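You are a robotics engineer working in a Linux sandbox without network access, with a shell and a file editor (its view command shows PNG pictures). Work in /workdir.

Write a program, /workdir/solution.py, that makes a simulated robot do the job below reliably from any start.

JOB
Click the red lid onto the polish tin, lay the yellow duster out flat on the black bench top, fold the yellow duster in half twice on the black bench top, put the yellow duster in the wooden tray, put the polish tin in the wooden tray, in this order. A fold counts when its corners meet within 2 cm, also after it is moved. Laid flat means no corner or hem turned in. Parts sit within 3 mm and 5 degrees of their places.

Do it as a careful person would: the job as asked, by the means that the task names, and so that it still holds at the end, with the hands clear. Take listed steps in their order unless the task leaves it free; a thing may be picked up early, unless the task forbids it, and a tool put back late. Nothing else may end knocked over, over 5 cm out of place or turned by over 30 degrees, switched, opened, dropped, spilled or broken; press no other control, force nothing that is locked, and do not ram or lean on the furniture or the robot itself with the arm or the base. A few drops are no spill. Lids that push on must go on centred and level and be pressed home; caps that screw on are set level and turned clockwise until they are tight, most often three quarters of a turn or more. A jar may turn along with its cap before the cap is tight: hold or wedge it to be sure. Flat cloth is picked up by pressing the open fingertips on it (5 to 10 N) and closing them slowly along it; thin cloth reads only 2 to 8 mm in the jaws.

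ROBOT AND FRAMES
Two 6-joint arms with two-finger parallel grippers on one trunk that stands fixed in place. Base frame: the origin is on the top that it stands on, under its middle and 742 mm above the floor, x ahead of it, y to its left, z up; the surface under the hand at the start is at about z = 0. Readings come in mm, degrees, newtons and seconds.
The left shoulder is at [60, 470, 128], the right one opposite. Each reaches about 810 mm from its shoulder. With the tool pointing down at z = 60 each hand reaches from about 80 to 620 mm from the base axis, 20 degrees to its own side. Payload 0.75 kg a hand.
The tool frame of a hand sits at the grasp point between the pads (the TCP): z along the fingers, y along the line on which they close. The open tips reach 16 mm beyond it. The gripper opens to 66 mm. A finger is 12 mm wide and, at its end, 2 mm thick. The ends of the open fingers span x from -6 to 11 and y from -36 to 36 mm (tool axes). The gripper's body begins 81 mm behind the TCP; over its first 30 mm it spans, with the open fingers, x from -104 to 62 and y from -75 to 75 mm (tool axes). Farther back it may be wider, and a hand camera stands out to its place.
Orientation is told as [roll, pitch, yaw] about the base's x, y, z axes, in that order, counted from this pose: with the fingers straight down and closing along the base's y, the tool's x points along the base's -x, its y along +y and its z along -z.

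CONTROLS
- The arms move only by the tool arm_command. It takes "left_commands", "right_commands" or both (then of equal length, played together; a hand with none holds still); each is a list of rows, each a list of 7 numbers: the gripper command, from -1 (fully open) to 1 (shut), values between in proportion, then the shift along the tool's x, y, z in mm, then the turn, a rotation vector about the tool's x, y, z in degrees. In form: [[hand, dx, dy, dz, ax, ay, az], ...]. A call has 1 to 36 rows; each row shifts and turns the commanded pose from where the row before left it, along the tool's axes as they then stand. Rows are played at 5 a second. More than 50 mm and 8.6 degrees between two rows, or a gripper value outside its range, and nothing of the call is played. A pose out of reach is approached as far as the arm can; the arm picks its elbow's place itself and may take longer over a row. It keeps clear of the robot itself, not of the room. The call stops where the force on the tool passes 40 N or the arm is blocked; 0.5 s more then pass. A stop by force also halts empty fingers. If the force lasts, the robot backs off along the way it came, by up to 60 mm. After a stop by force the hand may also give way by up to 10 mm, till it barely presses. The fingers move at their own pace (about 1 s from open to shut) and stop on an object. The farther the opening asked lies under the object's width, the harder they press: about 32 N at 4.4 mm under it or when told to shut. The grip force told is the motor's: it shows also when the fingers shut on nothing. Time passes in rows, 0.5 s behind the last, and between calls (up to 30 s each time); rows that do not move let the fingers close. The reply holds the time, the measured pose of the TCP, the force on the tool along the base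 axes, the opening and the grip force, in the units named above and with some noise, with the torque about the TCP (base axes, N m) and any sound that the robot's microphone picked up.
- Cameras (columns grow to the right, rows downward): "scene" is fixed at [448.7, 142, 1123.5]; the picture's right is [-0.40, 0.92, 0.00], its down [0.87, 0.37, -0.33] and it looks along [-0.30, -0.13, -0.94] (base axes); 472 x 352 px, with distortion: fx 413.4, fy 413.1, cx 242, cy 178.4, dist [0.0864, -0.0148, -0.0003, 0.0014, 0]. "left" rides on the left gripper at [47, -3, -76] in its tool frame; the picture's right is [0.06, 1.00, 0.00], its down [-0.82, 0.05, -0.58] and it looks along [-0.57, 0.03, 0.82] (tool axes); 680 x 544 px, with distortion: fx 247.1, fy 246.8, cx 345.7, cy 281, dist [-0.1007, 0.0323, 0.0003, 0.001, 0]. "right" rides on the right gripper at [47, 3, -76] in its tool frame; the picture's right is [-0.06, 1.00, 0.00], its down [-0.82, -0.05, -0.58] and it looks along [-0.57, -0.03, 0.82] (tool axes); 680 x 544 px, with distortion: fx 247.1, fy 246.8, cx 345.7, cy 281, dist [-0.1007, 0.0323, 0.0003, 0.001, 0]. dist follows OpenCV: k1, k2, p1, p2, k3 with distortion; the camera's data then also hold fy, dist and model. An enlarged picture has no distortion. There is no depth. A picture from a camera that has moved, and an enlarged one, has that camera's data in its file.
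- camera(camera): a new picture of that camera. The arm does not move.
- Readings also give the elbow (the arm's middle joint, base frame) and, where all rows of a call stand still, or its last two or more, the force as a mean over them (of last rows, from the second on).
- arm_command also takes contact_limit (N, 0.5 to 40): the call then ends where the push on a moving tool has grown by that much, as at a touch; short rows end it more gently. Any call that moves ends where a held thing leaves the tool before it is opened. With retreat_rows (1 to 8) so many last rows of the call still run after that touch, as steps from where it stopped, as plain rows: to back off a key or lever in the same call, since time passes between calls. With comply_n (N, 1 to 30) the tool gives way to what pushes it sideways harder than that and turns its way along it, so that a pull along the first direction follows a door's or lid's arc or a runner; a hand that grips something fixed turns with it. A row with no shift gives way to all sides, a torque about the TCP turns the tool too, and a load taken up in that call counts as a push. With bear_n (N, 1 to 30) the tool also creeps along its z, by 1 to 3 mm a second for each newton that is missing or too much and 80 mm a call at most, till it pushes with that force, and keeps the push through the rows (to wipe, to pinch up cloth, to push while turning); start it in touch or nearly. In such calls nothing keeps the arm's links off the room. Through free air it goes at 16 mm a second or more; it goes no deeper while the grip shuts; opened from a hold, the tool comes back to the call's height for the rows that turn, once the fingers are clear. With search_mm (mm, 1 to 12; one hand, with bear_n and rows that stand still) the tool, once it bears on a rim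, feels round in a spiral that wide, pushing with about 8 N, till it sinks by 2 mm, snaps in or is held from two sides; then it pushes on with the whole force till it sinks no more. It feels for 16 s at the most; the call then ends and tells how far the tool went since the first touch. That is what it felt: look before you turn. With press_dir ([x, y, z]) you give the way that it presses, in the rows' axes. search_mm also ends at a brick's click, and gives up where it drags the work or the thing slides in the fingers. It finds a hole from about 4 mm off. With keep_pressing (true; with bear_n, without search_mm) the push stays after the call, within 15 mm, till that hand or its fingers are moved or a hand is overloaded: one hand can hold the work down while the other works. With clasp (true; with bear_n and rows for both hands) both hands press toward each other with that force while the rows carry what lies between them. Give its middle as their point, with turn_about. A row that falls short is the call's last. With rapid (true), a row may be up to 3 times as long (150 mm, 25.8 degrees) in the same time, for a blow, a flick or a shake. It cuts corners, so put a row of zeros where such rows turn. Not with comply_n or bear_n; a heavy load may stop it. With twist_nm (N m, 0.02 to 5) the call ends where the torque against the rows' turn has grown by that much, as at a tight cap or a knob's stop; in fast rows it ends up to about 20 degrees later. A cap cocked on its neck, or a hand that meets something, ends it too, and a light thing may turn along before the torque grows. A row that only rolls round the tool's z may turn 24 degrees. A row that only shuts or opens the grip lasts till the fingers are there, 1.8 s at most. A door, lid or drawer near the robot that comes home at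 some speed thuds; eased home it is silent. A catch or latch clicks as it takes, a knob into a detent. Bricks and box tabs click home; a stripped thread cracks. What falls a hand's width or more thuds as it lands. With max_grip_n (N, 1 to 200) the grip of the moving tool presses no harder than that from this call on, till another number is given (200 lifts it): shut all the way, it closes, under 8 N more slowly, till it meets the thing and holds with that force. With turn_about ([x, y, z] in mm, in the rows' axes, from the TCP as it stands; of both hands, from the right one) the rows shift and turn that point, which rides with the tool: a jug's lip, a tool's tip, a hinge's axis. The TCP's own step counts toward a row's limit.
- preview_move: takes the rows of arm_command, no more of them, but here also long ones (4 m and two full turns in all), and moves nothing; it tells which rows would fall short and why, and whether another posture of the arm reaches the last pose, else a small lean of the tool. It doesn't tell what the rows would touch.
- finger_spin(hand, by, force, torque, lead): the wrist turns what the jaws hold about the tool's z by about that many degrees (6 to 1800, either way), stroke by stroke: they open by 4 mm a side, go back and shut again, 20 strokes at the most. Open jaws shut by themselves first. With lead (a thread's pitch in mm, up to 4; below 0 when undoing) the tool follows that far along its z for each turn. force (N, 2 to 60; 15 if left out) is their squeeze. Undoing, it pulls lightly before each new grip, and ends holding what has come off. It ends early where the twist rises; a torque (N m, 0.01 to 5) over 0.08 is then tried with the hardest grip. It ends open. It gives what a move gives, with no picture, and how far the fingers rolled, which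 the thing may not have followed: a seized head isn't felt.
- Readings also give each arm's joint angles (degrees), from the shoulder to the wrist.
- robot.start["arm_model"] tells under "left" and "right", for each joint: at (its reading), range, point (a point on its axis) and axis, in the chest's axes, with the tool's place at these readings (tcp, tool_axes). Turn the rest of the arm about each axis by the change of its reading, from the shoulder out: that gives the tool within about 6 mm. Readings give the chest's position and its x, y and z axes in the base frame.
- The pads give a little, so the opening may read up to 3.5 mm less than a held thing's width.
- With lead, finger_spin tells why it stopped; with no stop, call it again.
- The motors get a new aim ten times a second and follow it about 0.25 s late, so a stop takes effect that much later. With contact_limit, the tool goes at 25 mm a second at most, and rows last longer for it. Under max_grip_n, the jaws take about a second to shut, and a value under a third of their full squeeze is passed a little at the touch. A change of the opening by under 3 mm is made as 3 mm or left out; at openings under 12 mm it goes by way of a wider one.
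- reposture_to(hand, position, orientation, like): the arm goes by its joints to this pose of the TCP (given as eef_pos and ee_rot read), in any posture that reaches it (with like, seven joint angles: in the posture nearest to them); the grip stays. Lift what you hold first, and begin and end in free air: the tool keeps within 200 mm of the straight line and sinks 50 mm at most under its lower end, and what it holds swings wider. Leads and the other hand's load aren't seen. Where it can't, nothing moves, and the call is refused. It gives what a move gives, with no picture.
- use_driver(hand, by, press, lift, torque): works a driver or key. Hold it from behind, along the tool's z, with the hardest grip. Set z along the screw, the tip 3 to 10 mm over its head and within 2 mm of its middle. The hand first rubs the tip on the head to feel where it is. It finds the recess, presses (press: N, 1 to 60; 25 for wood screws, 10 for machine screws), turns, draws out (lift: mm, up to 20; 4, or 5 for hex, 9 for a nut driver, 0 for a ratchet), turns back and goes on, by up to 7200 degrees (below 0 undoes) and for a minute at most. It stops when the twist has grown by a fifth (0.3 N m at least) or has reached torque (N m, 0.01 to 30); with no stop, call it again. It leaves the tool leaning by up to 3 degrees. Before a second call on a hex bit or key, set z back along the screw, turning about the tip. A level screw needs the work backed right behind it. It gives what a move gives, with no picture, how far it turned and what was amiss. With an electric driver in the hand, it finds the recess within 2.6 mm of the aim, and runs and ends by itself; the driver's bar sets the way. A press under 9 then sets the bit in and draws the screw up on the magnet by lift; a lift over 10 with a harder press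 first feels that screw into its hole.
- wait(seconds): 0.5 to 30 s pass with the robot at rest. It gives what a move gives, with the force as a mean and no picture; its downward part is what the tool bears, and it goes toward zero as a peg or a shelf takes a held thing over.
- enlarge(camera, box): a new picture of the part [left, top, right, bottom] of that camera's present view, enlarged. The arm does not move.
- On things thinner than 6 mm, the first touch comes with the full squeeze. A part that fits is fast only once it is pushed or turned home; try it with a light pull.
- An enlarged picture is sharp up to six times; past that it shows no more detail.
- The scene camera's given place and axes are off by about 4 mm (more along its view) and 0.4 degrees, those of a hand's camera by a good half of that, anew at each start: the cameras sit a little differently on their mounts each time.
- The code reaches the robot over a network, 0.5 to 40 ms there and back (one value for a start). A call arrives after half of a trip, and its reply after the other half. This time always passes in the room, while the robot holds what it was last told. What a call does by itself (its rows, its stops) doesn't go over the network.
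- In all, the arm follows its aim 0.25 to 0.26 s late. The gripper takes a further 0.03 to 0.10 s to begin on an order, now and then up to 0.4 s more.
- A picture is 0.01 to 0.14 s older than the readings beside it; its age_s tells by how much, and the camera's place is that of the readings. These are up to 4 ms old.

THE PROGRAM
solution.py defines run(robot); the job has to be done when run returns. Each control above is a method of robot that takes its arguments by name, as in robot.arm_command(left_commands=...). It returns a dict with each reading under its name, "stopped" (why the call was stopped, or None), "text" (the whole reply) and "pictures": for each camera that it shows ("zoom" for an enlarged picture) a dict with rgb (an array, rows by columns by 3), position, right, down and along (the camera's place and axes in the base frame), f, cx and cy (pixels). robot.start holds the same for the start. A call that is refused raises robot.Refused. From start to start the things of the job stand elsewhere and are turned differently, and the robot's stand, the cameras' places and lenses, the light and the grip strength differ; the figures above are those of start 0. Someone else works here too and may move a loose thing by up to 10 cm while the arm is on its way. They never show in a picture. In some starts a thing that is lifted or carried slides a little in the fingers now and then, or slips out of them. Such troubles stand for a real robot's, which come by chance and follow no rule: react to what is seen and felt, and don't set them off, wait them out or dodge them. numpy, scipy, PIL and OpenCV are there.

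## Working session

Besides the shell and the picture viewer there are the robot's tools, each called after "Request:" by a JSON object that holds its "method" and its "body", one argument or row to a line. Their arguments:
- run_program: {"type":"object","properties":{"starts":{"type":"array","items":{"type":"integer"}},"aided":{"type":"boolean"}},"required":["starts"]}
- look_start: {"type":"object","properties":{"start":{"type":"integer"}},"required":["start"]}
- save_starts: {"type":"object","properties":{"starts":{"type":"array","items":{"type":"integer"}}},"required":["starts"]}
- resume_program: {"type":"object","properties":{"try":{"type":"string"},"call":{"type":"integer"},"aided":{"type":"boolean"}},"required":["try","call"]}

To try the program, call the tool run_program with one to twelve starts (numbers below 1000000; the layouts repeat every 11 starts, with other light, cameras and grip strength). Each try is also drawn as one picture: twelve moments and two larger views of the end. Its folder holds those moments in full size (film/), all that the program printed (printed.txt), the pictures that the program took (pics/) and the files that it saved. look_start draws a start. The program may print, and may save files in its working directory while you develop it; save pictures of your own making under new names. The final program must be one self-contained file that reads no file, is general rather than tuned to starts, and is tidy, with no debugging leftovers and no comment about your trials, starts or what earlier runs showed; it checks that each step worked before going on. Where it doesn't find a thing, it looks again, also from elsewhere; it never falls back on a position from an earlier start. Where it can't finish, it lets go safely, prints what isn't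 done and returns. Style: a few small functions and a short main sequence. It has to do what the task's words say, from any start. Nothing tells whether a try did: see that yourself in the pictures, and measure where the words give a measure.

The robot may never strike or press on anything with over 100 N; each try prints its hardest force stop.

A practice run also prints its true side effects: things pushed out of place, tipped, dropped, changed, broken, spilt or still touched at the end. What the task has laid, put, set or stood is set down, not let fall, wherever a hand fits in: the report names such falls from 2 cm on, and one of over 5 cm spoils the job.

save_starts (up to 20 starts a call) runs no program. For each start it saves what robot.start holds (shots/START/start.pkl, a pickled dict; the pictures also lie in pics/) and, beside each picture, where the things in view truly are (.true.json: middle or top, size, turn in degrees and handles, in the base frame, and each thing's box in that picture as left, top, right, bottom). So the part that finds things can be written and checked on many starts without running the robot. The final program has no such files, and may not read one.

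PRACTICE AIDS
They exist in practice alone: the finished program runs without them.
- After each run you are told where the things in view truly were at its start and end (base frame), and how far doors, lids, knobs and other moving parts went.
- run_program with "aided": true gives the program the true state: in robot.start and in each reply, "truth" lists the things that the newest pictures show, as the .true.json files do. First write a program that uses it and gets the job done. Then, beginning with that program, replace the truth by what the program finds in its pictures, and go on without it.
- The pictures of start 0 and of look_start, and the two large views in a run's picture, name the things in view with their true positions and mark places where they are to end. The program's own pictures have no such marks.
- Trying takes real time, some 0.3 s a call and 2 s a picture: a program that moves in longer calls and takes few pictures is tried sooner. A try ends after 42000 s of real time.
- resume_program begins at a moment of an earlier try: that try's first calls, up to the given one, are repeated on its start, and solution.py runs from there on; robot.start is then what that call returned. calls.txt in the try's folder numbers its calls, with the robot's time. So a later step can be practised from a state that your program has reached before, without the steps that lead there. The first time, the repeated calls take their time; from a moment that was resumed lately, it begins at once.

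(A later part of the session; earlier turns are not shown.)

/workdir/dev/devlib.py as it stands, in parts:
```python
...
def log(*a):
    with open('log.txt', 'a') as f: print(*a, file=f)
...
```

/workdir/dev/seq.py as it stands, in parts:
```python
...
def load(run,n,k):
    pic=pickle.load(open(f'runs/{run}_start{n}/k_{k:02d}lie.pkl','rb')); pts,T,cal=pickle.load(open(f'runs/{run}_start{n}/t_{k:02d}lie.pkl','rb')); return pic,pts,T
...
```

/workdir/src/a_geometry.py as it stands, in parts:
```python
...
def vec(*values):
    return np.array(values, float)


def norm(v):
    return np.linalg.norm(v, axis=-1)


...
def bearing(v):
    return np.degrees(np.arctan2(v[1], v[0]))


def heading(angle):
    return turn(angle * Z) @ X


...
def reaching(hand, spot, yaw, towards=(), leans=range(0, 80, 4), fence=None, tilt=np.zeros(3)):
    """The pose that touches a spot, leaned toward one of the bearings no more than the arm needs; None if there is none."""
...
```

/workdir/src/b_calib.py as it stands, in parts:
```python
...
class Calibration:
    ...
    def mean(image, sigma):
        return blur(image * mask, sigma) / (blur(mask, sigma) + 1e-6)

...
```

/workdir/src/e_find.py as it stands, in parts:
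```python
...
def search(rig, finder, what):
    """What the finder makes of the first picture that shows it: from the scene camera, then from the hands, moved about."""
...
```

View /workdir/runs/049_start200/film.png

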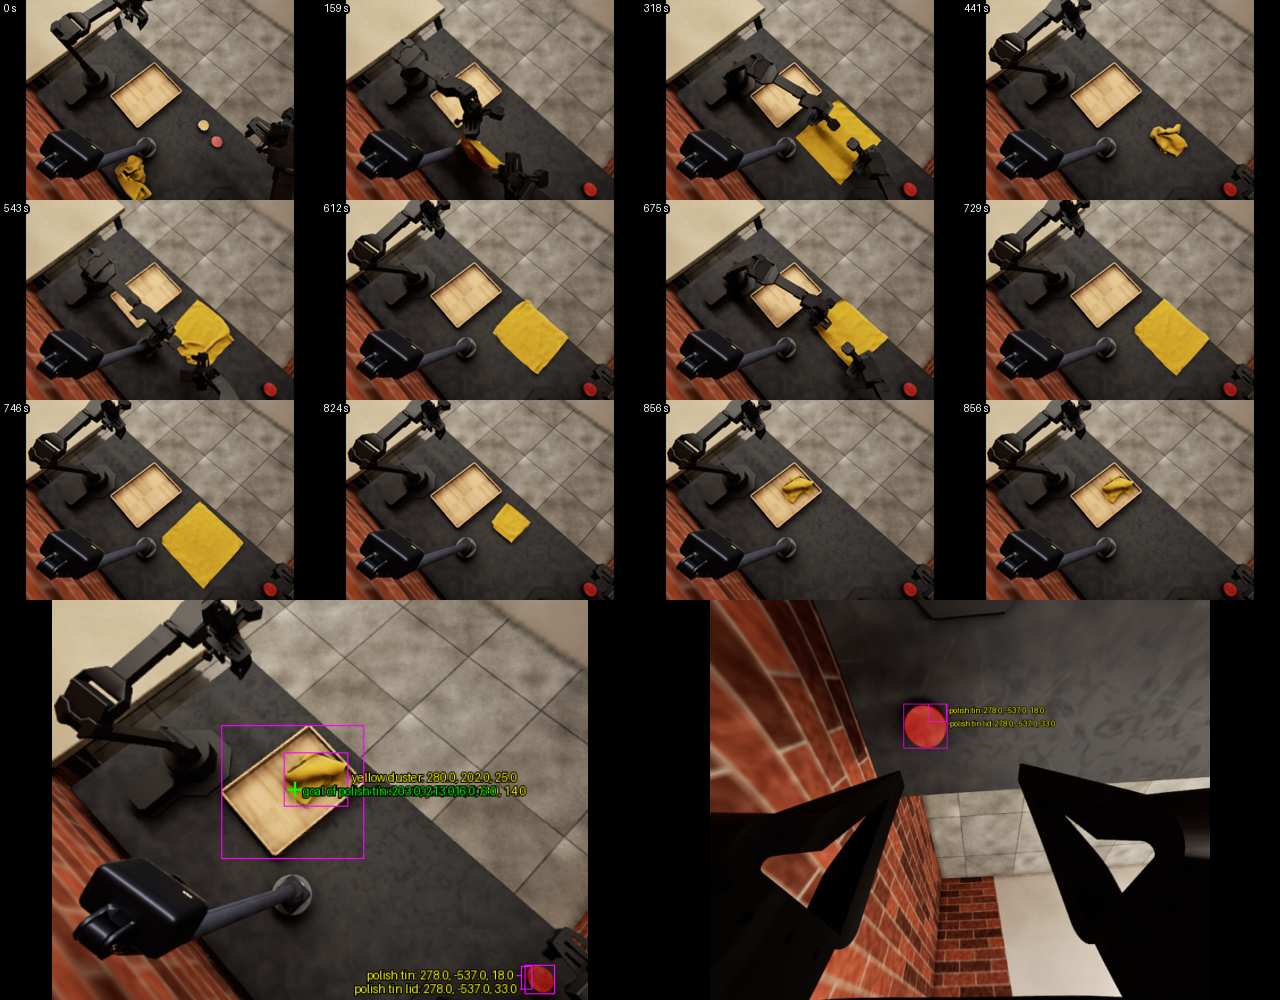

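```bash
cd /workdir && cat > dev/o34.py <<'E'
import sys,re,glob,numpy as np,ast
np.set_printoptions(precision=0,suppress=True,linewidth=200)
for run in sys.argv[1:]:
  for d in sorted(glob.glob(f'runs/{run}_start*'),key=lambda d:int(d.split('start')[1])):
    L=open(d+'/log.txt').read().split('\n'); st=int(d.split('start')[1]); s=1 if st%11==7 else -1
    mode=None; flat=None; order=None
    for l in L:
        if m:=re.search(r'^> (fold_once|fold_again|hoist|tow|steer|square_up|sheet|draw_out|fetch|bring_over)',l): mode=m[1]
        if m:=re.search(r'duster (LIE \d+|hang).*?(\[\[.*\]\])',l):
            C=np.array(ast.literal_eval(m[2]),float); C[:,1]*=-s
            if mode in (None,'sheet','draw_out','fetch','bring_over'):
                if 'LIE' in m[1]: flat=C
                continue
            # order: tf (far side->top, front), bf, bn, tn
            near=np.argsort(flat[:,1])[:2]; far=np.argsort(flat[:,1])[2:]
            A=[far[flat[far,0].argmax()],near[flat[near,0].argmax()],near[flat[near,0].argmin()],far[flat[far,0].argmin()]]
            P=C[A]
            if mode=='fold_once' and 'LIE' in m[1]:
                print(st,'F1 far-near: front',P[0]-P[1],'back',P[3]-P[2],' flat',np.array([np.linalg.norm(flat[A[i]]-flat[A[(i+1)%4]]) for i in range(4)]))
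            elif mode!='fold_once':
                D=np.linalg.norm(P[:,None]-P,axis=2)
                print('    ',mode[:10].ljust(10),m[1][:4],*[P[i]-P.mean(0) for i in range(4)],'spread',round(D.max()))
E
python3 dev/o34.py 049; python3 - <<'E'
import glob,json
seen={}
for f in sorted(glob.glob('/workdir/shots/*/pics/*scene*.true.json')):
    st=int(f.split('/')[3]); t=json.load(open(f))
    t=t if isinstance(t,list) else t.get('things',t)
    for x in t:
        if x['name']=='wooden tray': seen.setdefault(st%11,(st,{k:v for k,v in x.items() if k in('centre','yaw_deg','turn','turn_deg')}))
for k in sorted(seen): print(k,seen[k])
E
```

```text
200 F1 far-near: front [-316.   -9.    0.] back [-318.  -12.    1.]  flat [304. 307. 318. 310.]
     fold_again hang [0. 4. 0.] [ 3.  4. -4.] [ 9. -0.  2.] [-13.  -6.   0.] spread 23
     fold_again LIE  [ 0.  5. -1.] [3. 2. 0.] [ 2. -1.  2.] [-5. -6. -2.] spread 12
     hoist      LIE  [ 4. -6. -3.] [-22. -20.  -3.] [14. 24.  4.] [3. 2. 1.] spread 58
     hoist      LIE  [ 4. -6. -3.] [-22. -20.  -3.] [14. 24.  4.] [3. 2. 1.] spread 58
200 F1 far-near: front [-313.  -14.    0.] back [-294.   13.   16.]  flat [308. 311. 296. 296.]
     fold_again hang [-13.  -9.  -8.] [19.  4. -4.] [20. -2. -0.] [-27.   7.  14.] spread 50
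     fold_again LIE  [ 5. -5.  0.] [ 4.  9. -1.] [1. 4. 3.] [-9. -9. -3.] spread 22
     hoist      LIE  [ -9. -26.  -7.] [ -6. -22.  -5.] [25. 22.  4.] [-9. 24.  7.] spread 60
     hoist      LIE  [ -9. -26.  -7.] [ -6. -22.  -5.] [25. 22.  4.] [-9. 24.  7.] spread 60
201 F1 far-near: front [-303.  -10.   -2.] back [-298.    7.   13.]  flat [296. 310. 309. 300.]
     fold_again hang [-5. -7. -8.] [13. 14. -4.] [ 7. -2. -6.] [-14.  -6.  18.] spread 41
     fold_again LIE  [ 6. -5.  1.] [ 4. 18.  4.] [ 8.  5. -1.] [-18. -18.  -4.] spread 43
     hoist      LIE  [ 0. -3. -2.] [21.  8.  4.] [  9. -11.  -0.] [-30.   6.  -2.] spread 51
     square_up  LIE  [ 0. -4.  0.] [11. 16.  0.] [ 14. -14.   0.] [-26.   2.   0.] spread 43
     square_up  LIE  [ 0. -4.  0.] [11. 16.  0.] [ 14. -14.   0.] [-26.   2.   0.] spread 43
     square_up  LIE  [ 1. -6.  0.] [10. 17.  0.] [ 13. -13.   0.] [-23.   1.   0.] spread 39
     square_up  LIE  [ 1. -6.  0.] [10. 17.  0.] [ 13. -13.   0.] [-23.   1.   0.] spread 39
     square_up  LIE  [ 1. -6.  0.] [10. 17.  0.] [ 13. -13.   0.] [-23.   1.   0.] spread 39
     square_up  LIE  [ 1. -6.  0.] [10. 17.  0.] [ 13. -13.   0.] [-23.   1.   0.] spread 39
203 F1 far-near: front [-312.   12.    0.] back [-304.    2.   -9.]  flat [306. 311. 307. 314.]
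     fold_again hang [-12.   8. -10.] [ 2. -2. -4.] [13. -0.  4.] [-3. -6.  8.] spread 30
     fold_again LIE  [ 6. 10. -4.] [ 3.  0. -1.] [-1.  0.  7.] [ -8. -12.  -1.] spread 26
     hoist      LIE  [-4.  2. -3.] [-2. -5.  1.] [16. 29.  2.] [-10. -26.   1.] spread 61
     square_up  LIE  [ 3. -0. -7.] [  5. -10.  -5.] [ 5. 28.  5.] [-14. -18.   7.] spread 51
     square_up  LIE  [ 3. -0. -7.] [  5. -10.  -5.] [ 5. 28.  5.] [-14. -18.   7.] spread 51
     square_up  LIE  [ 4. -3. -7.] [ 5. -8. -6.] [ 7. 25.  5.] [-15. -14.   9.] spread 45
     square_up  LIE  [ 4. -3. -7.] [ 5. -8. -6.] [ 7. 25.  5.] [-15. -14.   9.] spread 45
     square_up  LIE  [ 4. -3. -7.] [ 5. -8. -6.] [ 7. 25.  5.] [-15. -14.   9.] spread 45
     square_up  LIE  [ 4. -3. -7.] [ 5. -8. -6.] [ 7. 25.  5.] [-15. -14.   9.] spread 45
204 F1 far-near: front [-295.  -24.    0.] back [-309.  -12.   -1.]  flat [294. 287. 310. 310.]
     fold_again hang [-2. -1. -8.] [-1. 19.  2.] [18. -8. -5.] [-14. -11.  10.] spread 35
     fold_again LIE  [ 6. -0. -4.] [-6. 19. -2.] [12. -6. 10.] [-12. -12.  -4.] spread 33
     hoist      LIE  [ 5. -3. -0.] [-10.  21.   0.] [  7. -15.   4.] [-1. -3. -4.] spread 40
     square_up  LIE  [ 5. -6. -1.] [-11.  22.   2.] [  5. -12.   2.] [ 1. -4. -2.] spread 38
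     square_up  LIE  [ 5. -6. -1.] [-11.  22.   2.] [  5. -12.   2.] [ 1. -4. -2.] spread 38
     square_up  LIE  [ 5. -6. -1.] [-10.  22.   3.] [  4. -12.   0.] [ 1. -4. -2.] spread 37
     square_up  LIE  [ 5. -6. -1.] [-10.  22.   3.] [  4. -12.   0.] [ 1. -4. -2.] spread 37
     square_up  LIE  [ 5. -6. -1.] [-10.  22.   3.] [  4. -12.   0.] [ 1. -4. -2.] spread 37
     square_up  LIE  [ 5. -6. -1.] [-10.  22.   3.] [  4. -12.   0.] [ 1. -4. -2.] spread 37
206 F1 far-near: front [-310.  -14.    0.] back [-315.  -12.  -11.]  flat [311. 311. 315. 314.]
     fold_again hang [-11.  -5.  -0.] [ 3.  5. -0.] [22.  5.  4.] [-14.  -4.  -2.] spread 38
     fold_again LIE  [-3. -2. -4.] [ 2.  4. -3.] [ 4.  0. 12.] [-2. -4. -6.] spread 19
     hoist      LIE  [ 4. -1. -7.] [13.  7. -5.] [-4. -4. 20.] [-12.  -1.  -7.] spread 32
     square_up  LIE  [  8.  -6. -10.] [  7.  10. -10.] [-9.  0. 28.] [ -6.  -4. -10.] spread 42
     square_up  LIE  [  8.  -6. -10.] [  7.  10. -10.] [-9.  0. 28.] [ -6.  -4. -10.] spread 42
     square_up  LIE  [ 6. -4. -8.] [ 6. 11. -8.] [-5. -5. 23.] [-7. -3. -8.] spread 37
     square_up  LIE  [ 6. -4. -8.] [ 6. 11. -8.] [-5. -5. 23.] [-7. -3. -8.] spread 37
     square_up  LIE  [ 6. -4. -8.] [ 6. 11. -8.] [-5. -5. 23.] [-7. -3. -8.] spread 37
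     square_up  LIE  [ 6. -4. -8.] [ 6. 11. -8.] [-5. -5. 23.] [-7. -3. -8.] spread 37
207 F1 far-near: front [-315.  -13.    2.] back [-311.   -5.    1.]  flat [308. 309. 308. 284.]
     fold_again hang [ -8.  13. -14.] [ 14.  12. -12.] [ 12. -15.  18.] [-18. -11.   6.] spread 47
     fold_again LIE  [11. 11. -2.] [12. 12.  1.] [-13. -11.   3.] [ -9. -11.  -2.] spread 34
     hoist      LIE  [ 3.  4. -1.] [19. 17. -1.] [  5. -10.   2.] [-28. -10.  -1.] spread 54
     square_up  LIE  [10.  6. -1.] [ 6. 22. -1.] [  6. -13.   4.] [-23. -15.  -1.] spread 47
     square_up  LIE  [10.  6. -1.] [ 6. 22. -1.] [  6. -13.   4.] [-23. -15.  -1.] spread 47
     square_up  LIE  [10.  6. -1.] [ 6. 22. -1.] [  6. -12.   4.] [-22. -16.  -1.] spread 47
     square_up  LIE  [10.  6. -1.] [ 6. 22. -1.] [  6. -12.   4.] [-22. -16.  -1.] spread 47
     square_up  LIE  [10.  6. -1.] [ 6. 22. -1.] [  6. -12.   4.] [-22. -16.  -1.] spread 47
     square_up  LIE  [10.  6. -1.] [ 6. 22. -1.] [  6. -12.   4.] [-22. -16.  -1.] spread 47
208 F1 far-near: front [-317.   -7.    0.] back [-317.  -13.   -2.]  flat [314. 309. 314. 315.]
     fold_again hang [-6.  2. -3.] [ 0. -2. -3.] [12.  4.  2.] [-6. -4.  4.] spread 20
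     fold_again LIE  [ 0.  2. -2.] [ 2. -1. -0.] [3. 5. 4.] [-5. -6. -2.] spread 15
     hoist      LIE  [-12.   2. -10.] [  2. -21. -10.] [22. 18. 19.] [-12.   0.   2.] spread 53
     hoist      LIE  [-12.   2. -10.] [  2. -21. -10.] [22. 18. 19.] [-12.   0.   2.] spread 53
208 F1 far-near: front [-302.   -9.   -1.] back [-312.   -1.   13.]  flat [300. 315. 311. 312.]
     fold_again hang [ -3.   2. -17.] [9. 4. 9.] [10. -4. 10.] [-16.  -3.  -1.] spread 31
     fold_again LIE  [16.  7.  4.] [-6.  7. -1.] [-6.  0.  0.] [ -4. -14.  -4.] spread 30
     fold_again LIE  [16.  7.  4.] [-6.  7. -1.] [-6.  0.  0.] [ -4. -14.  -4.] spread 30
209 F1 far-near: front [-317.  -16.    0.] back [-310.  -15.    6.]  flat [312. 307. 312. 313.]
     fold_again hang [-21.   7.  -4.] [21.  2. -9.] [28. -6. 13.] [-28.  -4.  -1.] spread 58
     fold_again LIE  [ 3.  4. -2.] [ 5.  1. -0.] [-8. -2.  8.] [ 0. -3. -6.] spread 17
     hoist      LIE  [ 0.  3. -5.] [12. -0.  2.] [-4.  6.  9.] [-8. -8. -5.] spread 23
     square_up  LIE  [ 2.  1. -6.] [13.  0.  5.] [-1.  2.  7.] [-13.  -3.  -6.] spread 28
     square_up  LIE  [ 2.  1. -6.] [13.  0.  5.] [-1.  2.  7.] [-13.  -3.  -6.] spread 28
     square_up  LIE  [ 2.  1. -6.] [12.  0.  6.] [-1.  2.  5.] [-13.  -3.  -6.] spread 28
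     square_up  LIE  [ 2.  1. -6.] [12.  0.  6.] [-1.  2.  5.] [-13.  -3.  -6.] spread 28
     square_up  LIE  [ 2.  1. -6.] [12.  0.  6.] [-1.  2.  5.] [-13.  -3.  -6.] spread 28
     square_up  LIE  [ 2.  1. -6.] [12.  0.  6.] [-1.  2.  5.] [-13.  -3.  -6.] spread 28
210 F1 far-near: front [-311.  -18.    3.] back [-313.   -1.   21.]  flat [307. 314. 315. 312.]
     fold_again hang [-4.  6. -5.] [12. -1.  0.] [ 10. -11.   1.] [-19.   7.   3.] spread 34
     fold_again LIE  [1. 7. 0.] [ 2. -2.  0.] [ 5. -8.  0.] [-9.  3.  0.] spread 18
     hoist      LIE  [ 37. -11.  -4.] [ 45. -12.  17.] [  4. -21.  -7.] [-87.  43.  -7.] spread 145
     hoist      LIE  [ 37. -11.  -4.] [ 45. -12.  17.] [  4. -21.  -7.] [-87.  43.  -7.] spread 145
212 F1 far-near: front [-311.  -17.    1.] back [-315.   -6.    0.]  flat [311. 317. 314. 309.]
     fold_again hang [-5. -2. -8.] [ 5. 16. -6.] [-1. -2.  4.] [  0. -12.   8.] spread 31
     fold_again LIE  [ 5. -1. -2.] [ 5. 15.  4.] [-1. -2. -0.] [ -9. -13.  -2.] spread 32
     hoist      LIE  [ 5.  4. -2.] [4. 8. 7.] [ -4. -17.  -1.] [-4.  5. -3.] spread 27
     square_up  LIE  [ 6.  2. -1.] [9. 7. 4.] [-12. -12.  -3.] [-3.  3. -1.] spread 29
     square_up  LIE  [ 6.  2. -1.] [9. 7. 4.] [-12. -12.  -3.] [-3.  3. -1.] spread 29
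     square_up  LIE  [10. -0.  1.] [10.  6.  5.] [-20.  -4.  -3.] [ 1. -2. -2.] spread 32
     square_up  LIE  [10. -0.  1.] [10.  6.  5.] [-20.  -4.  -3.] [ 1. -2. -2.] spread 32
     square_up  LIE  [10. -0.  1.] [10.  6.  5.] [-20.  -4.  -3.] [ 1. -2. -2.] spread 32
     square_up  LIE  [10. -0.  1.] [10.  6.  5.] [-20.  -4.  -3.] [ 1. -2. -2.] spread 32
0 (0, {})
1 (1, {})
2 (13, {})
3 (14, {})
4 (15, {})
5 (16, {})
6 (17, {})
7 (18, {})
8 (19, {})
9 (9, {})
10 (10, {})
```

```bash
cd /workdir && cat > dev/o34.py <<'E'
import sys,re,glob,numpy as np,ast
np.set_printoptions(precision=0,suppress=True,linewidth=200)
def f(v): return '('+' '.join(f'{x:4.0f}' for x in v)+')'
for run in sys.argv[1:]:
  F1,F2=[],[]
  for d in sorted(glob.glob(f'runs/{run}_start*'),key=lambda d:int(d.split('start')[1])):
    L=open(d+'/log.txt').read().split('\n'); st=int(d.split('start')[1]); s=1 if st%11==7 else -1
    mode=None; flat=None; pin=None; last=None
    for l in L:
        if m:=re.search(r'^> (fold_once|fold_again|hoist|tow|steer|square_up|sheet|draw_out|fetch|bring_over)',l): mode=m[1]
        if m:=re.findall(r'at \[ *(-?[\d.]+) +(-?[\d.]+) *\].*?w=([\d.]+)',l): pin=np.array(m,float)*[1,-s,1]; pin=pin[np.argsort(-pin[:,1])]
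        if m:=re.search(r'duster (LIE \d+|hang).*?(\[\[.*\]\])',l):
            C=np.array(ast.literal_eval(m[2]),float); C[:,1]*=-s
            if mode in (None,'sheet','draw_out','fetch','bring_over'):
                if 'LIE' in m[1]: flat=C
                continue
            if flat is None: continue
            near=np.argsort(flat[:,1])[:2]; far=np.argsort(flat[:,1])[2:]
            A=[far[flat[far,0].argmin()],far[flat[far,0].argmax()],near[flat[near,0].argmax()],near[flat[near,0].argmin()]] # tf bf bn tn
            P=C[A]
            if mode=='fold_once':
                if 'LIE' in m[1]:
                    Q=flat[A]; off=[pin[0,0]-(Q[0,0]+Q[1,0])/2,pin[1,0]-(Q[2,0]+Q[3,0])/2]
                    print(st,'F1 top-bot far',f(P[0]-P[1]),'near',f(P[3]-P[2]),'hang z',f([H[0,2]-H[1,2],H[3,2]-H[2,2]]) if H is not None else '','pinch off',f(off),'w',pin[:,2].tolist(),'sides',f([np.linalg.norm(Q[i]-Q[(i+1)%4]) for i in range(4)])); F1.append(np.r_[P[0]-P[1],P[3]-P[2]]); S=P
                else: H=P
            elif 'LIE' in m[1] and mode!='square_up' and not (last is not None and (last==P).all()):
                D=np.linalg.norm(P[:,None]-P,axis=2); last=P
                print('       ',mode[:10].ljust(10),*[f(P[i]-P.mean(0)) for i in range(4)],'spread',round(D.max()))
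                if mode=='fold_again' and D.max()<50: F2.append((P-P.mean(0)).ravel())
    H=None
  F1=np.array(F1); F1=F1[np.abs(F1).max(1)<40]
  print(run,'F1 median',np.median(F1,0),'sd',F1.std(0),'\n F2 median',np.median(F2,0),'sd',np.std(F2,0))
E
sed -i 's/mode=None; flat=None/H=None; mode=None; flat=None/' dev/o34.py; python3 dev/o34.py 049 044 043; python3 - <<'E'
import glob,json
seen={}
for f in sorted(glob.glob('/workdir/shots/*/pics/*scene*.true.json')):
    st=int(f.split('/')[3]); t=json.load(open(f))
    t=t if isinstance(t,list) else t.get('things',t)
    for x in t:
        if x['name']=='wooden tray': seen.setdefault(st%11,(st,x))
for k in sorted(seen): print(k,seen[k])
E
```

```text
200 F1 top-bot far (  -2  -10    1) near (   0   -7    0) hang z (   3   -3) pinch off (   3    0) w [2.5, 2.5] sides ( 310  304  307  318)
        fold_again (  -5   -6   -2) (   0    5   -1) (   3    2    0) (   2   -1    2) spread 12
        hoist      (   3    2    1) (   4   -6   -3) ( -22  -20   -3) (  14   24    4) spread 58
200 F1 top-bot far (  22   16   16) near (   3  -11    0) hang z (  22   -5) pinch off (  -9    1) w [2.5, 2.5] sides ( 296  308  311  296)
        fold_again (  -9   -9   -3) (   5   -5    0) (   4    9   -1) (   1    4    3) spread 22
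        hoist      (  -9   24    7) (  -9  -26   -7) (  -6  -22   -5) (  25   22    4) spread 60
201 F1 top-bot far (  19    5   12) near (  14  -12   -3) hang z (  19   -6) pinch off (  -7    1) w [2.5, 2.5] sides ( 300  296  310  309)
        fold_again ( -18  -18   -4) (   6   -5    1) (   4   18    4) (   8    5   -1) spread 43
        hoist      ( -30    6   -2) (   0   -3   -2) (  21    8    4) (   9  -11   -0) spread 51
203 F1 top-bot far (   1  -15    0) near (  -7   -5    9) hang z (   5    2) pinch off (   3    1) w [2.5, 2.3] sides ( 314  306  311  307)
        fold_again (  -8  -12   -1) (   6   10   -4) (   3    0   -1) (  -1    0    7) spread 26
        hoist      ( -10  -26    1) (  -4    2   -3) (  -2   -5    1) (  16   29    2) spread 61
204 F1 top-bot far (  10   -8    4) near (  24  -20    5) hang z (  10  -22) pinch off (  -0   10) w [2.4, 2.9] sides ( 310  294  287  310)
        fold_again ( -12  -12   -4) (   6   -0   -4) (  -6   19   -2) (  12   -6   10) spread 33
        hoist      (  -1   -3   -4) (   5   -3   -0) ( -10   21    0) (   7  -15    4) spread 40
206 F1 top-bot far (  -2   -6    1) near (   3   -8   12) hang z (  10    3) pinch off (  -3   -3) w [2.7, 2.4] sides ( 314  311  311  315)
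        fold_again (  -2   -4   -6) (  -3   -2   -4) (   2    4   -3) (   4    0   12) spread 19
        hoist      ( -12   -1   -7) (   4   -1   -7) (  13    7   -5) (  -4   -4   20) spread 32
207 F1 top-bot far (   1   -8   -1) near (  -3  -16    0) hang z (   4   -3) pinch off (  12    1) w [2.5, 2.5] sides ( 284  308  309  308)
        fold_again (  -9  -11   -2) (  11   11   -2) (  12   12    1) ( -13  -11    3) spread 34
        hoist      ( -28  -10   -1) (   3    4   -1) (  19   17   -1) (   5  -10    2) spread 54
208 F1 top-bot far (  -1   -7    2) near (  -1   -1    4) hang z (   5    5) pinch off (   5    2) w [2.3, 2.3] sides ( 315  314  309  314)
        fold_again (  -5   -6   -2) (   0    2   -2) (   2   -1   -0) (   3    5    4) spread 15
        hoist      ( -12    0    2) ( -12    2  -10) (   2  -21  -10) (  22   18   19) spread 53
208 F1 top-bot far (   1    1   13) near (  11   -7   -1) hang z (  10   -3) pinch off (   7    8) w [2.6, 2.3] sides ( 312  300  315  311)
        fold_again (  -4  -14   -4) (  16    7    4) (  -6    7   -1) (  -6    0    0) spread 30
209 F1 top-bot far (  -1   -4   11) near (  -8   -5    5) hang z (   5    3) pinch off (  -0   -2) w [2.5, 1.4] sides ( 313  312  307  312)
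        fold_again (   0   -3   -6) (   3    4   -2) (   5    1   -0) (  -8   -2    8) spread 17
        hoist      (  -8   -8   -5) (   0    3   -5) (  12   -0    2) (  -4    6    9) spread 23
210 F1 top-bot far (   3    5   18) near (   5  -12    0) hang z (  15   -5) pinch off (  -4   -2) w [2.5, 2.0] sides ( 312  307  314  315)
        fold_again (  -9    3    0) (   1    7    0) (   2   -2    0) (   5   -8    0) spread 18
        hoist      ( -87   43   -7) (  37  -11   -4) (  45  -12   17) (   4  -21   -7) spread 145
212 F1 top-bot far (   4   -6   -1) near (   8  -17    0) hang z (   5   -4) pinch off (   4   -0) w [2.6, 2.6] sides ( 309  311  317  314)
        fold_again (  -9  -13   -2) (   5   -1   -2) (   5   15    4) (  -1   -2   -0) spread 32
        hoist      (  -4    5   -3) (   5    4   -2) (   4    8    7) (  -4  -17   -1) spread 27
049 F1 median [  1.  -6.   3.   3. -10.   0.] sd [8. 8. 7. 9. 5. 4.] 
 F2 median [ -8. -10.  -3.   5.   3.  -2.   3.   6.  -0.   1.  -0.   3.] sd [5. 6. 2. 5. 5. 2. 4. 7. 2. 7. 5. 4.]
100 F1 top-bot far ( -12    3    6) near ( -12  -22    0) hang z (  14   -5) pinch off ( -10   -7) w [2.4, 1.8] sides ( 313  307  313  312)
        fold_again ( -26  -43   -2) (  26   53   -2) (  29   40   -0) ( -30  -50    4) spread 117
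100 F1 top-bot far ( -11   44    0) near ( -14  -13   -2) hang z (  45   -3) pinch off ( -11   -7) w [2.0, 1.5] sides ( 309  309  311  315)
        fold_again (  10   24   -2) (   4   -4    0) (  10    5    2) ( -23  -24   -2) spread 58
101 F1 top-bot far ( -23   27  -11) near ( -20   -2   10) hang z (  25    5) pinch off (  -9   -6) w [2.0, 2.4] sides ( 318  309  311  311)
101 F1 top-bot far ( -23   27  -11) near ( -20   -2   10) hang z (  25    5) pinch off (  -9   -6) w [2.0, 2.4] sides ( 318  309  311  311)
103 F1 top-bot far (   3  -12   -1) near (   5  -18    0) hang z (   7   -8) pinch off (  -6   -5) w [2.5, 1.4] sides ( 313  308  313  312)
        fold_again (  12    7    0) (  15   16    0) ( -15   -4   -0) ( -13  -18   -0) spread 44
104 F1 top-bot far (  10    1   12) near (  22  -30   20) hang z (  15    0) pinch off (  -7   -4) w [2.3, 2.3] sides ( 311  308  312  311)
        fold_again (   3  -18   -7) (  23   -8   -7) ( -18   25   -4) (  -7    0   18) spread 53
105 F1 top-bot far (  -2   -2    3) near (   3   13    3) hang z (   2    6) pinch off (  -6   -4) w [2.6, 2.0] sides ( 317  303  303  315)
        fold_again (  -6   -2   -2) (  -6    2    0) (   8   -2   -2) (   4    2    2) spread 15
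        steer      (  -6    1   -2) (  -6    3    0) (   6   -4   -2) (   6    1    2) spread 13
        tow        (  -6   -6   -1) (  -3   -3   -1) (   5    1   -1) (   4    8    3) spread 18
107 F1 top-bot far ( -17   40   10) near ( -16  -11   -5) hang z (  55   -5) pinch off ( -14   -9) w [1.7, 1.7] sides ( 312  303  312  313)
107 F1 top-bot far ( -17   40   10) near ( -16  -11   -5) hang z (  55   -5) pinch off ( -14   -9) w [1.7, 1.7] sides ( 312  303  312  313)
107 F1 top-bot far ( -11   30    0) near ( -11   -9   10) hang z (  48   -4) pinch off (  -9   -4) w [2.0, 2.0] sides ( 312  307  307  313)
        fold_again (   4   26   -2) (  -3   -6   -2) (   9   -5   -2) ( -10  -16    8) spread 45
        steer      (  10   25   -2) (  -5   -4   -2) (   8   -7   -2) ( -13  -13    8) spread 46
        tow        (   5   22   -2) (  -5   -3   -2) (  10   -2   -2) ( -11  -16    7) spread 42
108 F1 top-bot far ( -27   18    0) near ( -22   -8    1) hang z (  18    3) pinch off (  -7   -8) w [1.9, 1.9] sides ( 300  306  308  307)
108 F1 top-bot far ( -27   18    0) near ( -22   -8    1) hang z (  18    3) pinch off (  -7   -8) w [1.9, 1.9] sides ( 300  306  308  307)
108 F1 top-bot far ( -10   16    8) near ( -10   16    5) hang z (  31   14) pinch off (  -6   -6) w [2.2, 2.4] sides ( 308  300  311  308)
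        fold_again (   1   16   -7) (  -5   -4    2) (   4  -20    3) (   1    8    3) spread 37
109 F1 top-bot far ( -29   34    6) near ( -26  -14   -3) hang z (  29   -5) pinch off (  -6   -3) w [2.0, 1.5] sides ( 310  311  310  313)
109 F1 top-bot far ( -29   34    6) near ( -26  -14   -3) hang z (  29   -5) pinch off (  -6   -3) w [2.0, 1.5] sides ( 310  311  310  313)
109 F1 top-bot far (   3   14    8) near (   3   42    4) hang z (   8   58) pinch off (  -3   -4) w [2.5, 2.0] sides ( 314  304  305  313)
        fold_again (  11   32   -6) (  11   -2    1) ( -12  -42   -4) (  -9   12    9) spread 78
110 F1 top-bot far (  -6   -2    3) near ( -26   -2   11) hang z (   8    6) pinch off ( -11  -15) w [2.0, 2.3] sides ( 314  309  299  302)
        fold_again (   5   -1   -4) (   8    5   -3) (   8    1   -3) ( -22   -4    9) spread 34
        steer      (   5   -2   -4) (   9    3   -3) (   8   -1   -3) ( -22    0    9) spread 33
        tow        (   6   -3   -5) (   7    2   -4) (   7    4   -2) ( -21   -2   10) spread 32
117 F1 top-bot far (  -3    0   -2) near (  13  -48    5) hang z (  20    4) pinch off (  -4   -7) w [2.0, 1.9] sides ( 311  302  306  315)
117 F1 top-bot far (  -3    0   -2) near (  13  -48    5) hang z (  20    4) pinch off (  -4   -7) w [2.0, 1.9] sides ( 311  302  306  315)
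044 F1 median [-12.  18.   3. -20.  -8.   3.] sd [13. 15.  6. 14. 12.  7.] 
 F2 median [  4.   7.  -2.  -3.   2.   0.   8.  -4.  -2. -10.  -4.   3.] sd [ 6. 11.  3.  9.  8.  2.  9.  7.  2.  9. 10.  4.]
100 F1 top-bot far (   2   -5    0) near (   6  -10    1) hang z (   8    0) pinch off (  -6   -7) w [2.7, 2.1] sides ( 315  303  315  312)
        fold_again (  -8    7   -0) (  -5    8    2) (  14    7   -0) (  -0  -22   -0) spread 32
101 F1 top-bot far (  10   -4    0) near (  -2  -13    2) hang z (  26   -3) pinch off ( -12   -2) w [2.4, 2.0] sides ( 297  309  313  293)
        fold_again (  -3   -1    0) (  -1    2    1) (   2    7    0) (   2   -8   -1) spread 15
        steer      (  -3    1    0) (  -0    2    1) (   5    4   -1) (  -1   -8   -1) spread 13
        tow        (  -3   -7    2) (  -1   -0    0) (   4   10   -4) (  -1   -2    2) spread 19
102 F1 top-bot far (   2    2    1) near (   2  -16    0) hang z (   9  -11) pinch off (  -3   -1) w [2.3, 2.3] sides ( 311  312  314  313)
        fold_again (  -5   -4   -2) (   3    2   -2) (   5   11    6) (  -4  -10   -1) spread 24
        steer      (  -6   -2   -2) (   4    2   -2) (   8   10    6) (  -6   -8   -2) spread 24
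        tow        (  -3   -8   -3) (   3   -1   -4) (   4   14    5) (  -5   -4    1) spread 24
103 F1 top-bot far (  17    8    2) near (  -1  -10    0) hang z (  21   -3) pinch off ( -11   -0) w [2.2, 2.5] sides ( 298  307  314  301)
        fold_again ( -24  -12    5) (   5   -8   -0) (  10   15   -5) (   8    5    1) spread 45
103 F1 top-bot far (   1    3    2) near (  12  -24    5) hang z (  14   -6) pinch off (  -2    4) w [2.2, 1.7] sides ( 309  302  307  301)
        fold_again ( -32  -57   -8) (  39   69    6) (  26   55    6) ( -33  -68   -3) spread 155
104 F1 top-bot far (   6   -8    4) near (  -2   -8    4) hang z (  10   -2) pinch off (  -1   -2) w [1.7, 2.9] sides ( 315  310  314  306)
        fold_again ( -20  -40   -4) (  16   32    0) (  14   26   -0) ( -10  -19    4) spread 81
105 F1 top-bot far (   1   -7    1) near ( -10   -4    0) hang z (  10   10) pinch off (  -1  -11) w [2.3, 2.3] sides ( 318  308  295  298)
        fold_again (  -4   -8   -1) (   1    2   -1) (   0    4    1) (   2    2    1) spread 13
        steer      (  -6   -6   -1) (   2    1   -1) (   2    4    2) (   4    1    1) spread 13
        tow        (  -7  -12   -1) (  -0   -2   -1) (   3    6    0) (   5    8    1) spread 23
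105 F1 top-bot far (  -6   -3    0) near (  -9   -8    6) hang z (  12    2) pinch off (  -4   -3) w [2.0, 2.0] sides ( 315  308  313  313)
        fold_again ( -23  -45   -0) (  19   44   -3) (  21   28   -1) ( -16  -28    5) spread 98
106 F1 top-bot far (  -3   -6    0) near (  -8  -14    7) hang z (   7    1) pinch off (   1   -1) w [2.1, 2.1] sides ( 312  312  317  312)
        fold_again ( -10  -52   -1) ( -34   38   -1) (  49   54    1) (  -5  -42    1) spread 121
106 F1 top-bot far (  -1  -11    5) near (  -7   -6    0) hang z (   5   -1) pinch off (  -1   -0) w [2.1, 2.1] sides ( 313  307  314  311)
        fold_again ( -10   -4   -1) (  -7   10    0) (  10   -4   -1) (   6   -1    1) spread 22
        steer      ( -10   -2   -1) (  -5   10    0) (   9   -6   -1) (   6   -2    2) spread 21
        tow        ( -10  -12    0) (  -5    6   -0) (   9    2   -2) (   6    5    2) spread 24
107 F1 top-bot far (  -1   -1    7) near (  -1   -5   11) hang z (  12    0) pinch off (  -8   -4) w [2.0, 2.0] sides ( 309  309  314  312)
        fold_again (  -5   -3   -6) (  -3    0   -4) (   4    4   -2) (   4   -2   10) spread 18
        steer      (  -6   -1   -6) (  -2    2   -4) (   4    3   -2) (   4   -3   10) spread 18
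        tow        (  -6   -9   -7) (  -4   -4   -4) (   4    7    1) (   6    6   10) spread 25
108 F1 top-bot far (   0  -21   -1) near (  -5   -6    0) hang z (   5    5) pinch off (  -3   -4) w [2.2, 2.4] sides ( 317  311  309  313)
        fold_again (  -7  -11   -1) (   5    7   -1) (   1    1    0) (   0    4    2) spread 22
        steer      (  -8  -10   -0) (   4    7   -4) (   2   -0    2) (   2    4    4) spread 21
        tow        (  -6  -22   -1) (   2    8   -1) (   4    6   -0) (  -0   10    3) spread 33
109 F1 top-bot far (  -3   -8    4) near (   4  -10    2) hang z (   8   -1) pinch off (   2    1) w [2.2, 2.2] sides ( 314  303  310  317)
        fold_again (  -6   -6   -2) (   0   10   -1) (   2    0   -2) (   4   -4    4) spread 17
        steer      (  -7   -5   -2) (   2   10   -1) (   2   -0   -2) (   4   -4    4) spread 18
        tow        (  -4  -15   -3) (   2    4   -1) (  -0    6    0) (   2    4    4) spread 21
110 F1 top-bot far (   2    1    4) near (  -4   -7    1) hang z (   9    1) pinch off (  -6   -6) w [2.9, 2.2] sides ( 313  312  311  310)
        fold_again (   0    2   -2) (   3    4    0) (   8    9    3) ( -11  -14   -2) spread 30
117 F1 top-bot far (  -5  -11    0) near (  -2   -7    0) hang z (   3    3) pinch off (   1   -4) w [2.0, 2.0] sides ( 309  311  310  315)
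        fold_again (  -6   -8   -1) (   4    4   -2) (   4    2    0) (  -0    2    2) spread 16
        steer      (  -8   -7   -2) (   5    3   -2) (   4    2    0) (  -0    2    2) spread 16
        tow        (  -4  -11    4) (   4    8   -2) (   4    4   -0) (  -3   -1   -0) spread 21
043 F1 median [ 1. -5.  1. -2. -8.  1.] sd [6. 7. 2. 6. 5. 3.] 
 F2 median [-6. -4. -1.  1.  4. -1.  4.  4.  0.  2. -2.  1.] sd [6. 5. 2. 4. 5. 1. 4. 5. 3. 5. 8. 3.]
0 (0, {'name': 'wooden tray', 'top': [218.0, 224.0, 6.0], 'size': [226.0, 306.0], 'yaw': 96.0})
1 (1, {'name': 'wooden tray', 'top': [145.0, 232.0, 6.0], 'size': [226.0, 306.0], 'yaw': 97.0})
2 (13, {'name': 'wooden tray', 'top': [203.0, 213.0, 6.0], 'size': [226.0, 306.0], 'yaw': 86.0})
3 (14, {'name': 'wooden tray', 'top': [78.0, 219.0, 6.0], 'size': [226.0, 306.0], 'yaw': 95.0})
4 (15, {'name': 'wooden tray', 'top': [213.0, 179.0, 6.0], 'size': [226.0, 306.0], 'yaw': 85.0})
5 (16, {'name': 'wooden tray', 'top': [188.0, 237.0, 6.0], 'size': [226.0, 306.0], 'yaw': 107.0})
6 (17, {'name': 'wooden tray', 'top': [73.0, 220.0, 6.0], 'size': [226.0, 306.0], 'yaw': 91.0})
7 (18, {'name': 'wooden tray', 'top': [235.0, -248.0, 6.0], 'size': [226.0, 306.0], 'yaw': -97.0})
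8 (19, {'name': 'wooden tray', 'top': [132.0, 213.0, 6.0], 'size': [226.0, 306.0], 'yaw': 95.0})
9 (9, {'name': 'wooden tray', 'top': [206.0, 222.0, 6.0], 'size': [226.0, 306.0], 'yaw': 104.0})
10 (10, {'name': 'wooden tray', 'top': [189.0, 247.0, 6.0], 'size': [226.0, 306.0], 'yaw': 99.0})
```

```bash
cd /workdir && grep -A1 "> hoist" runs/049_start*/log.txt | grep pinch | sed 's/.*lean//' | tr '\n' ';'; echo; cat > /tmp/feas.py <<'E'
import glob
src=''.join(open(f).read() for f in sorted(glob.glob('/workdir/src/[a-y]_*.py'))); exec(src)
np.set_printoptions(precision=0,suppress=True,linewidth=200)
trays=[(218,224,6),(145,232,7),(203,213,-4),(78,219,5),(213,179,-5),(188,237,17),(73,220,1),(235,248,7),(132,213,5),(206,222,14),(189,247,9)]
DESC=((0,172),(0,145),(30,126),(62,110),(100,80),(140,42),(165,18),(177,12),(200,12),(207,30),(207,90))
for tx,ty,a in trays:
    out=[]
    for touch in (-70,12,45):
      best=None
      for lean in range(30,62,2):
       for c in (0,10,-10,18,-18):
        for rotn in (0,-6,6,-12):
          L=heading(a); A=np.cross(Z,L); way=-heading(a+rotn); line=np.cross(Z,-way)
          end=vec(tx,ty,0)+(153-touch-47-80)*L-c*A; t0=end-(47+80)*way
          if abs(c)+80*abs(np.sin(np.radians(rotn)))>19: continue
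          ok=True
          for hand,off,ln in (('right',-58,lean),('left',66,60-lean)):
            yaw=bearing(line)*(1)+(0 if hand=='right' else 180)
            for ah,z in DESC:
                tip=t0+ah*way+off*line+(z+6)*Z
                if not any(reaching(hand,tip,yaw,(yaw,),(ln,),None,tl*np.cross(Z,way)) for tl in (0,-10,10,-20,20)): ok=False; break
            if not ok: break
          if ok: best=(lean,c,rotn); break
        if best: break
       if best: break
      out.append((touch,best))
    print((tx,ty,a),out)
E
python3 /tmp/feas.py
```

```text
 13 w=9.0; 13 w=2.0; 16 w=3.1; 13 w=4.8; 16 w=3.6; 13 w=4.9; 16 w=3.2; 13 w=7.8; 13 w=7.6; 13 w=8.2; 13 w=2.6;
(218, 224, 6) [(-70, (60, 0, -12)), (12, (42, 0, -12)), (45, (36, 0, -12))]
(145, 232, 7) [(-70, (48, 0, -12)), (12, (36, 0, -12)), (45, (32, 0, -12))]
(203, 213, -4) [(-70, (38, 0, -12)), (12, (30, 0, -12)), (45, (30, 0, -6))]
(78, 219, 5) [(-70, (34, 0, -12)), (12, (30, 0, -6)), (45, (30, 0, -6))]
(213, 179, -5) [(-70, (30, 0, -12)), (12, (30, 0, 0)), (45, (30, 0, 0))]
(188, 237, 17) [(-70, None), (12, (52, 0, -12)), (45, (44, 0, -12))]
(73, 220, 1) [(-70, (32, 0, -12)), (12, (30, 0, 0)), (45, (30, 0, 0))]
(235, 248, 7) [(-70, None), (12, (52, 0, -12)), (45, (46, 0, -12))]
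(132, 213, 5) [(-70, (38, 0, -12)), (12, (30, 0, -12)), (45, (30, 0, -12))]
(206, 222, 14) [(-70, None), (12, (46, 0, -12)), (45, (40, 0, -12))]
(189, 247, 9) [(-70, None), (12, (46, 0, -12)), (45, (42, 0, -12))]
```

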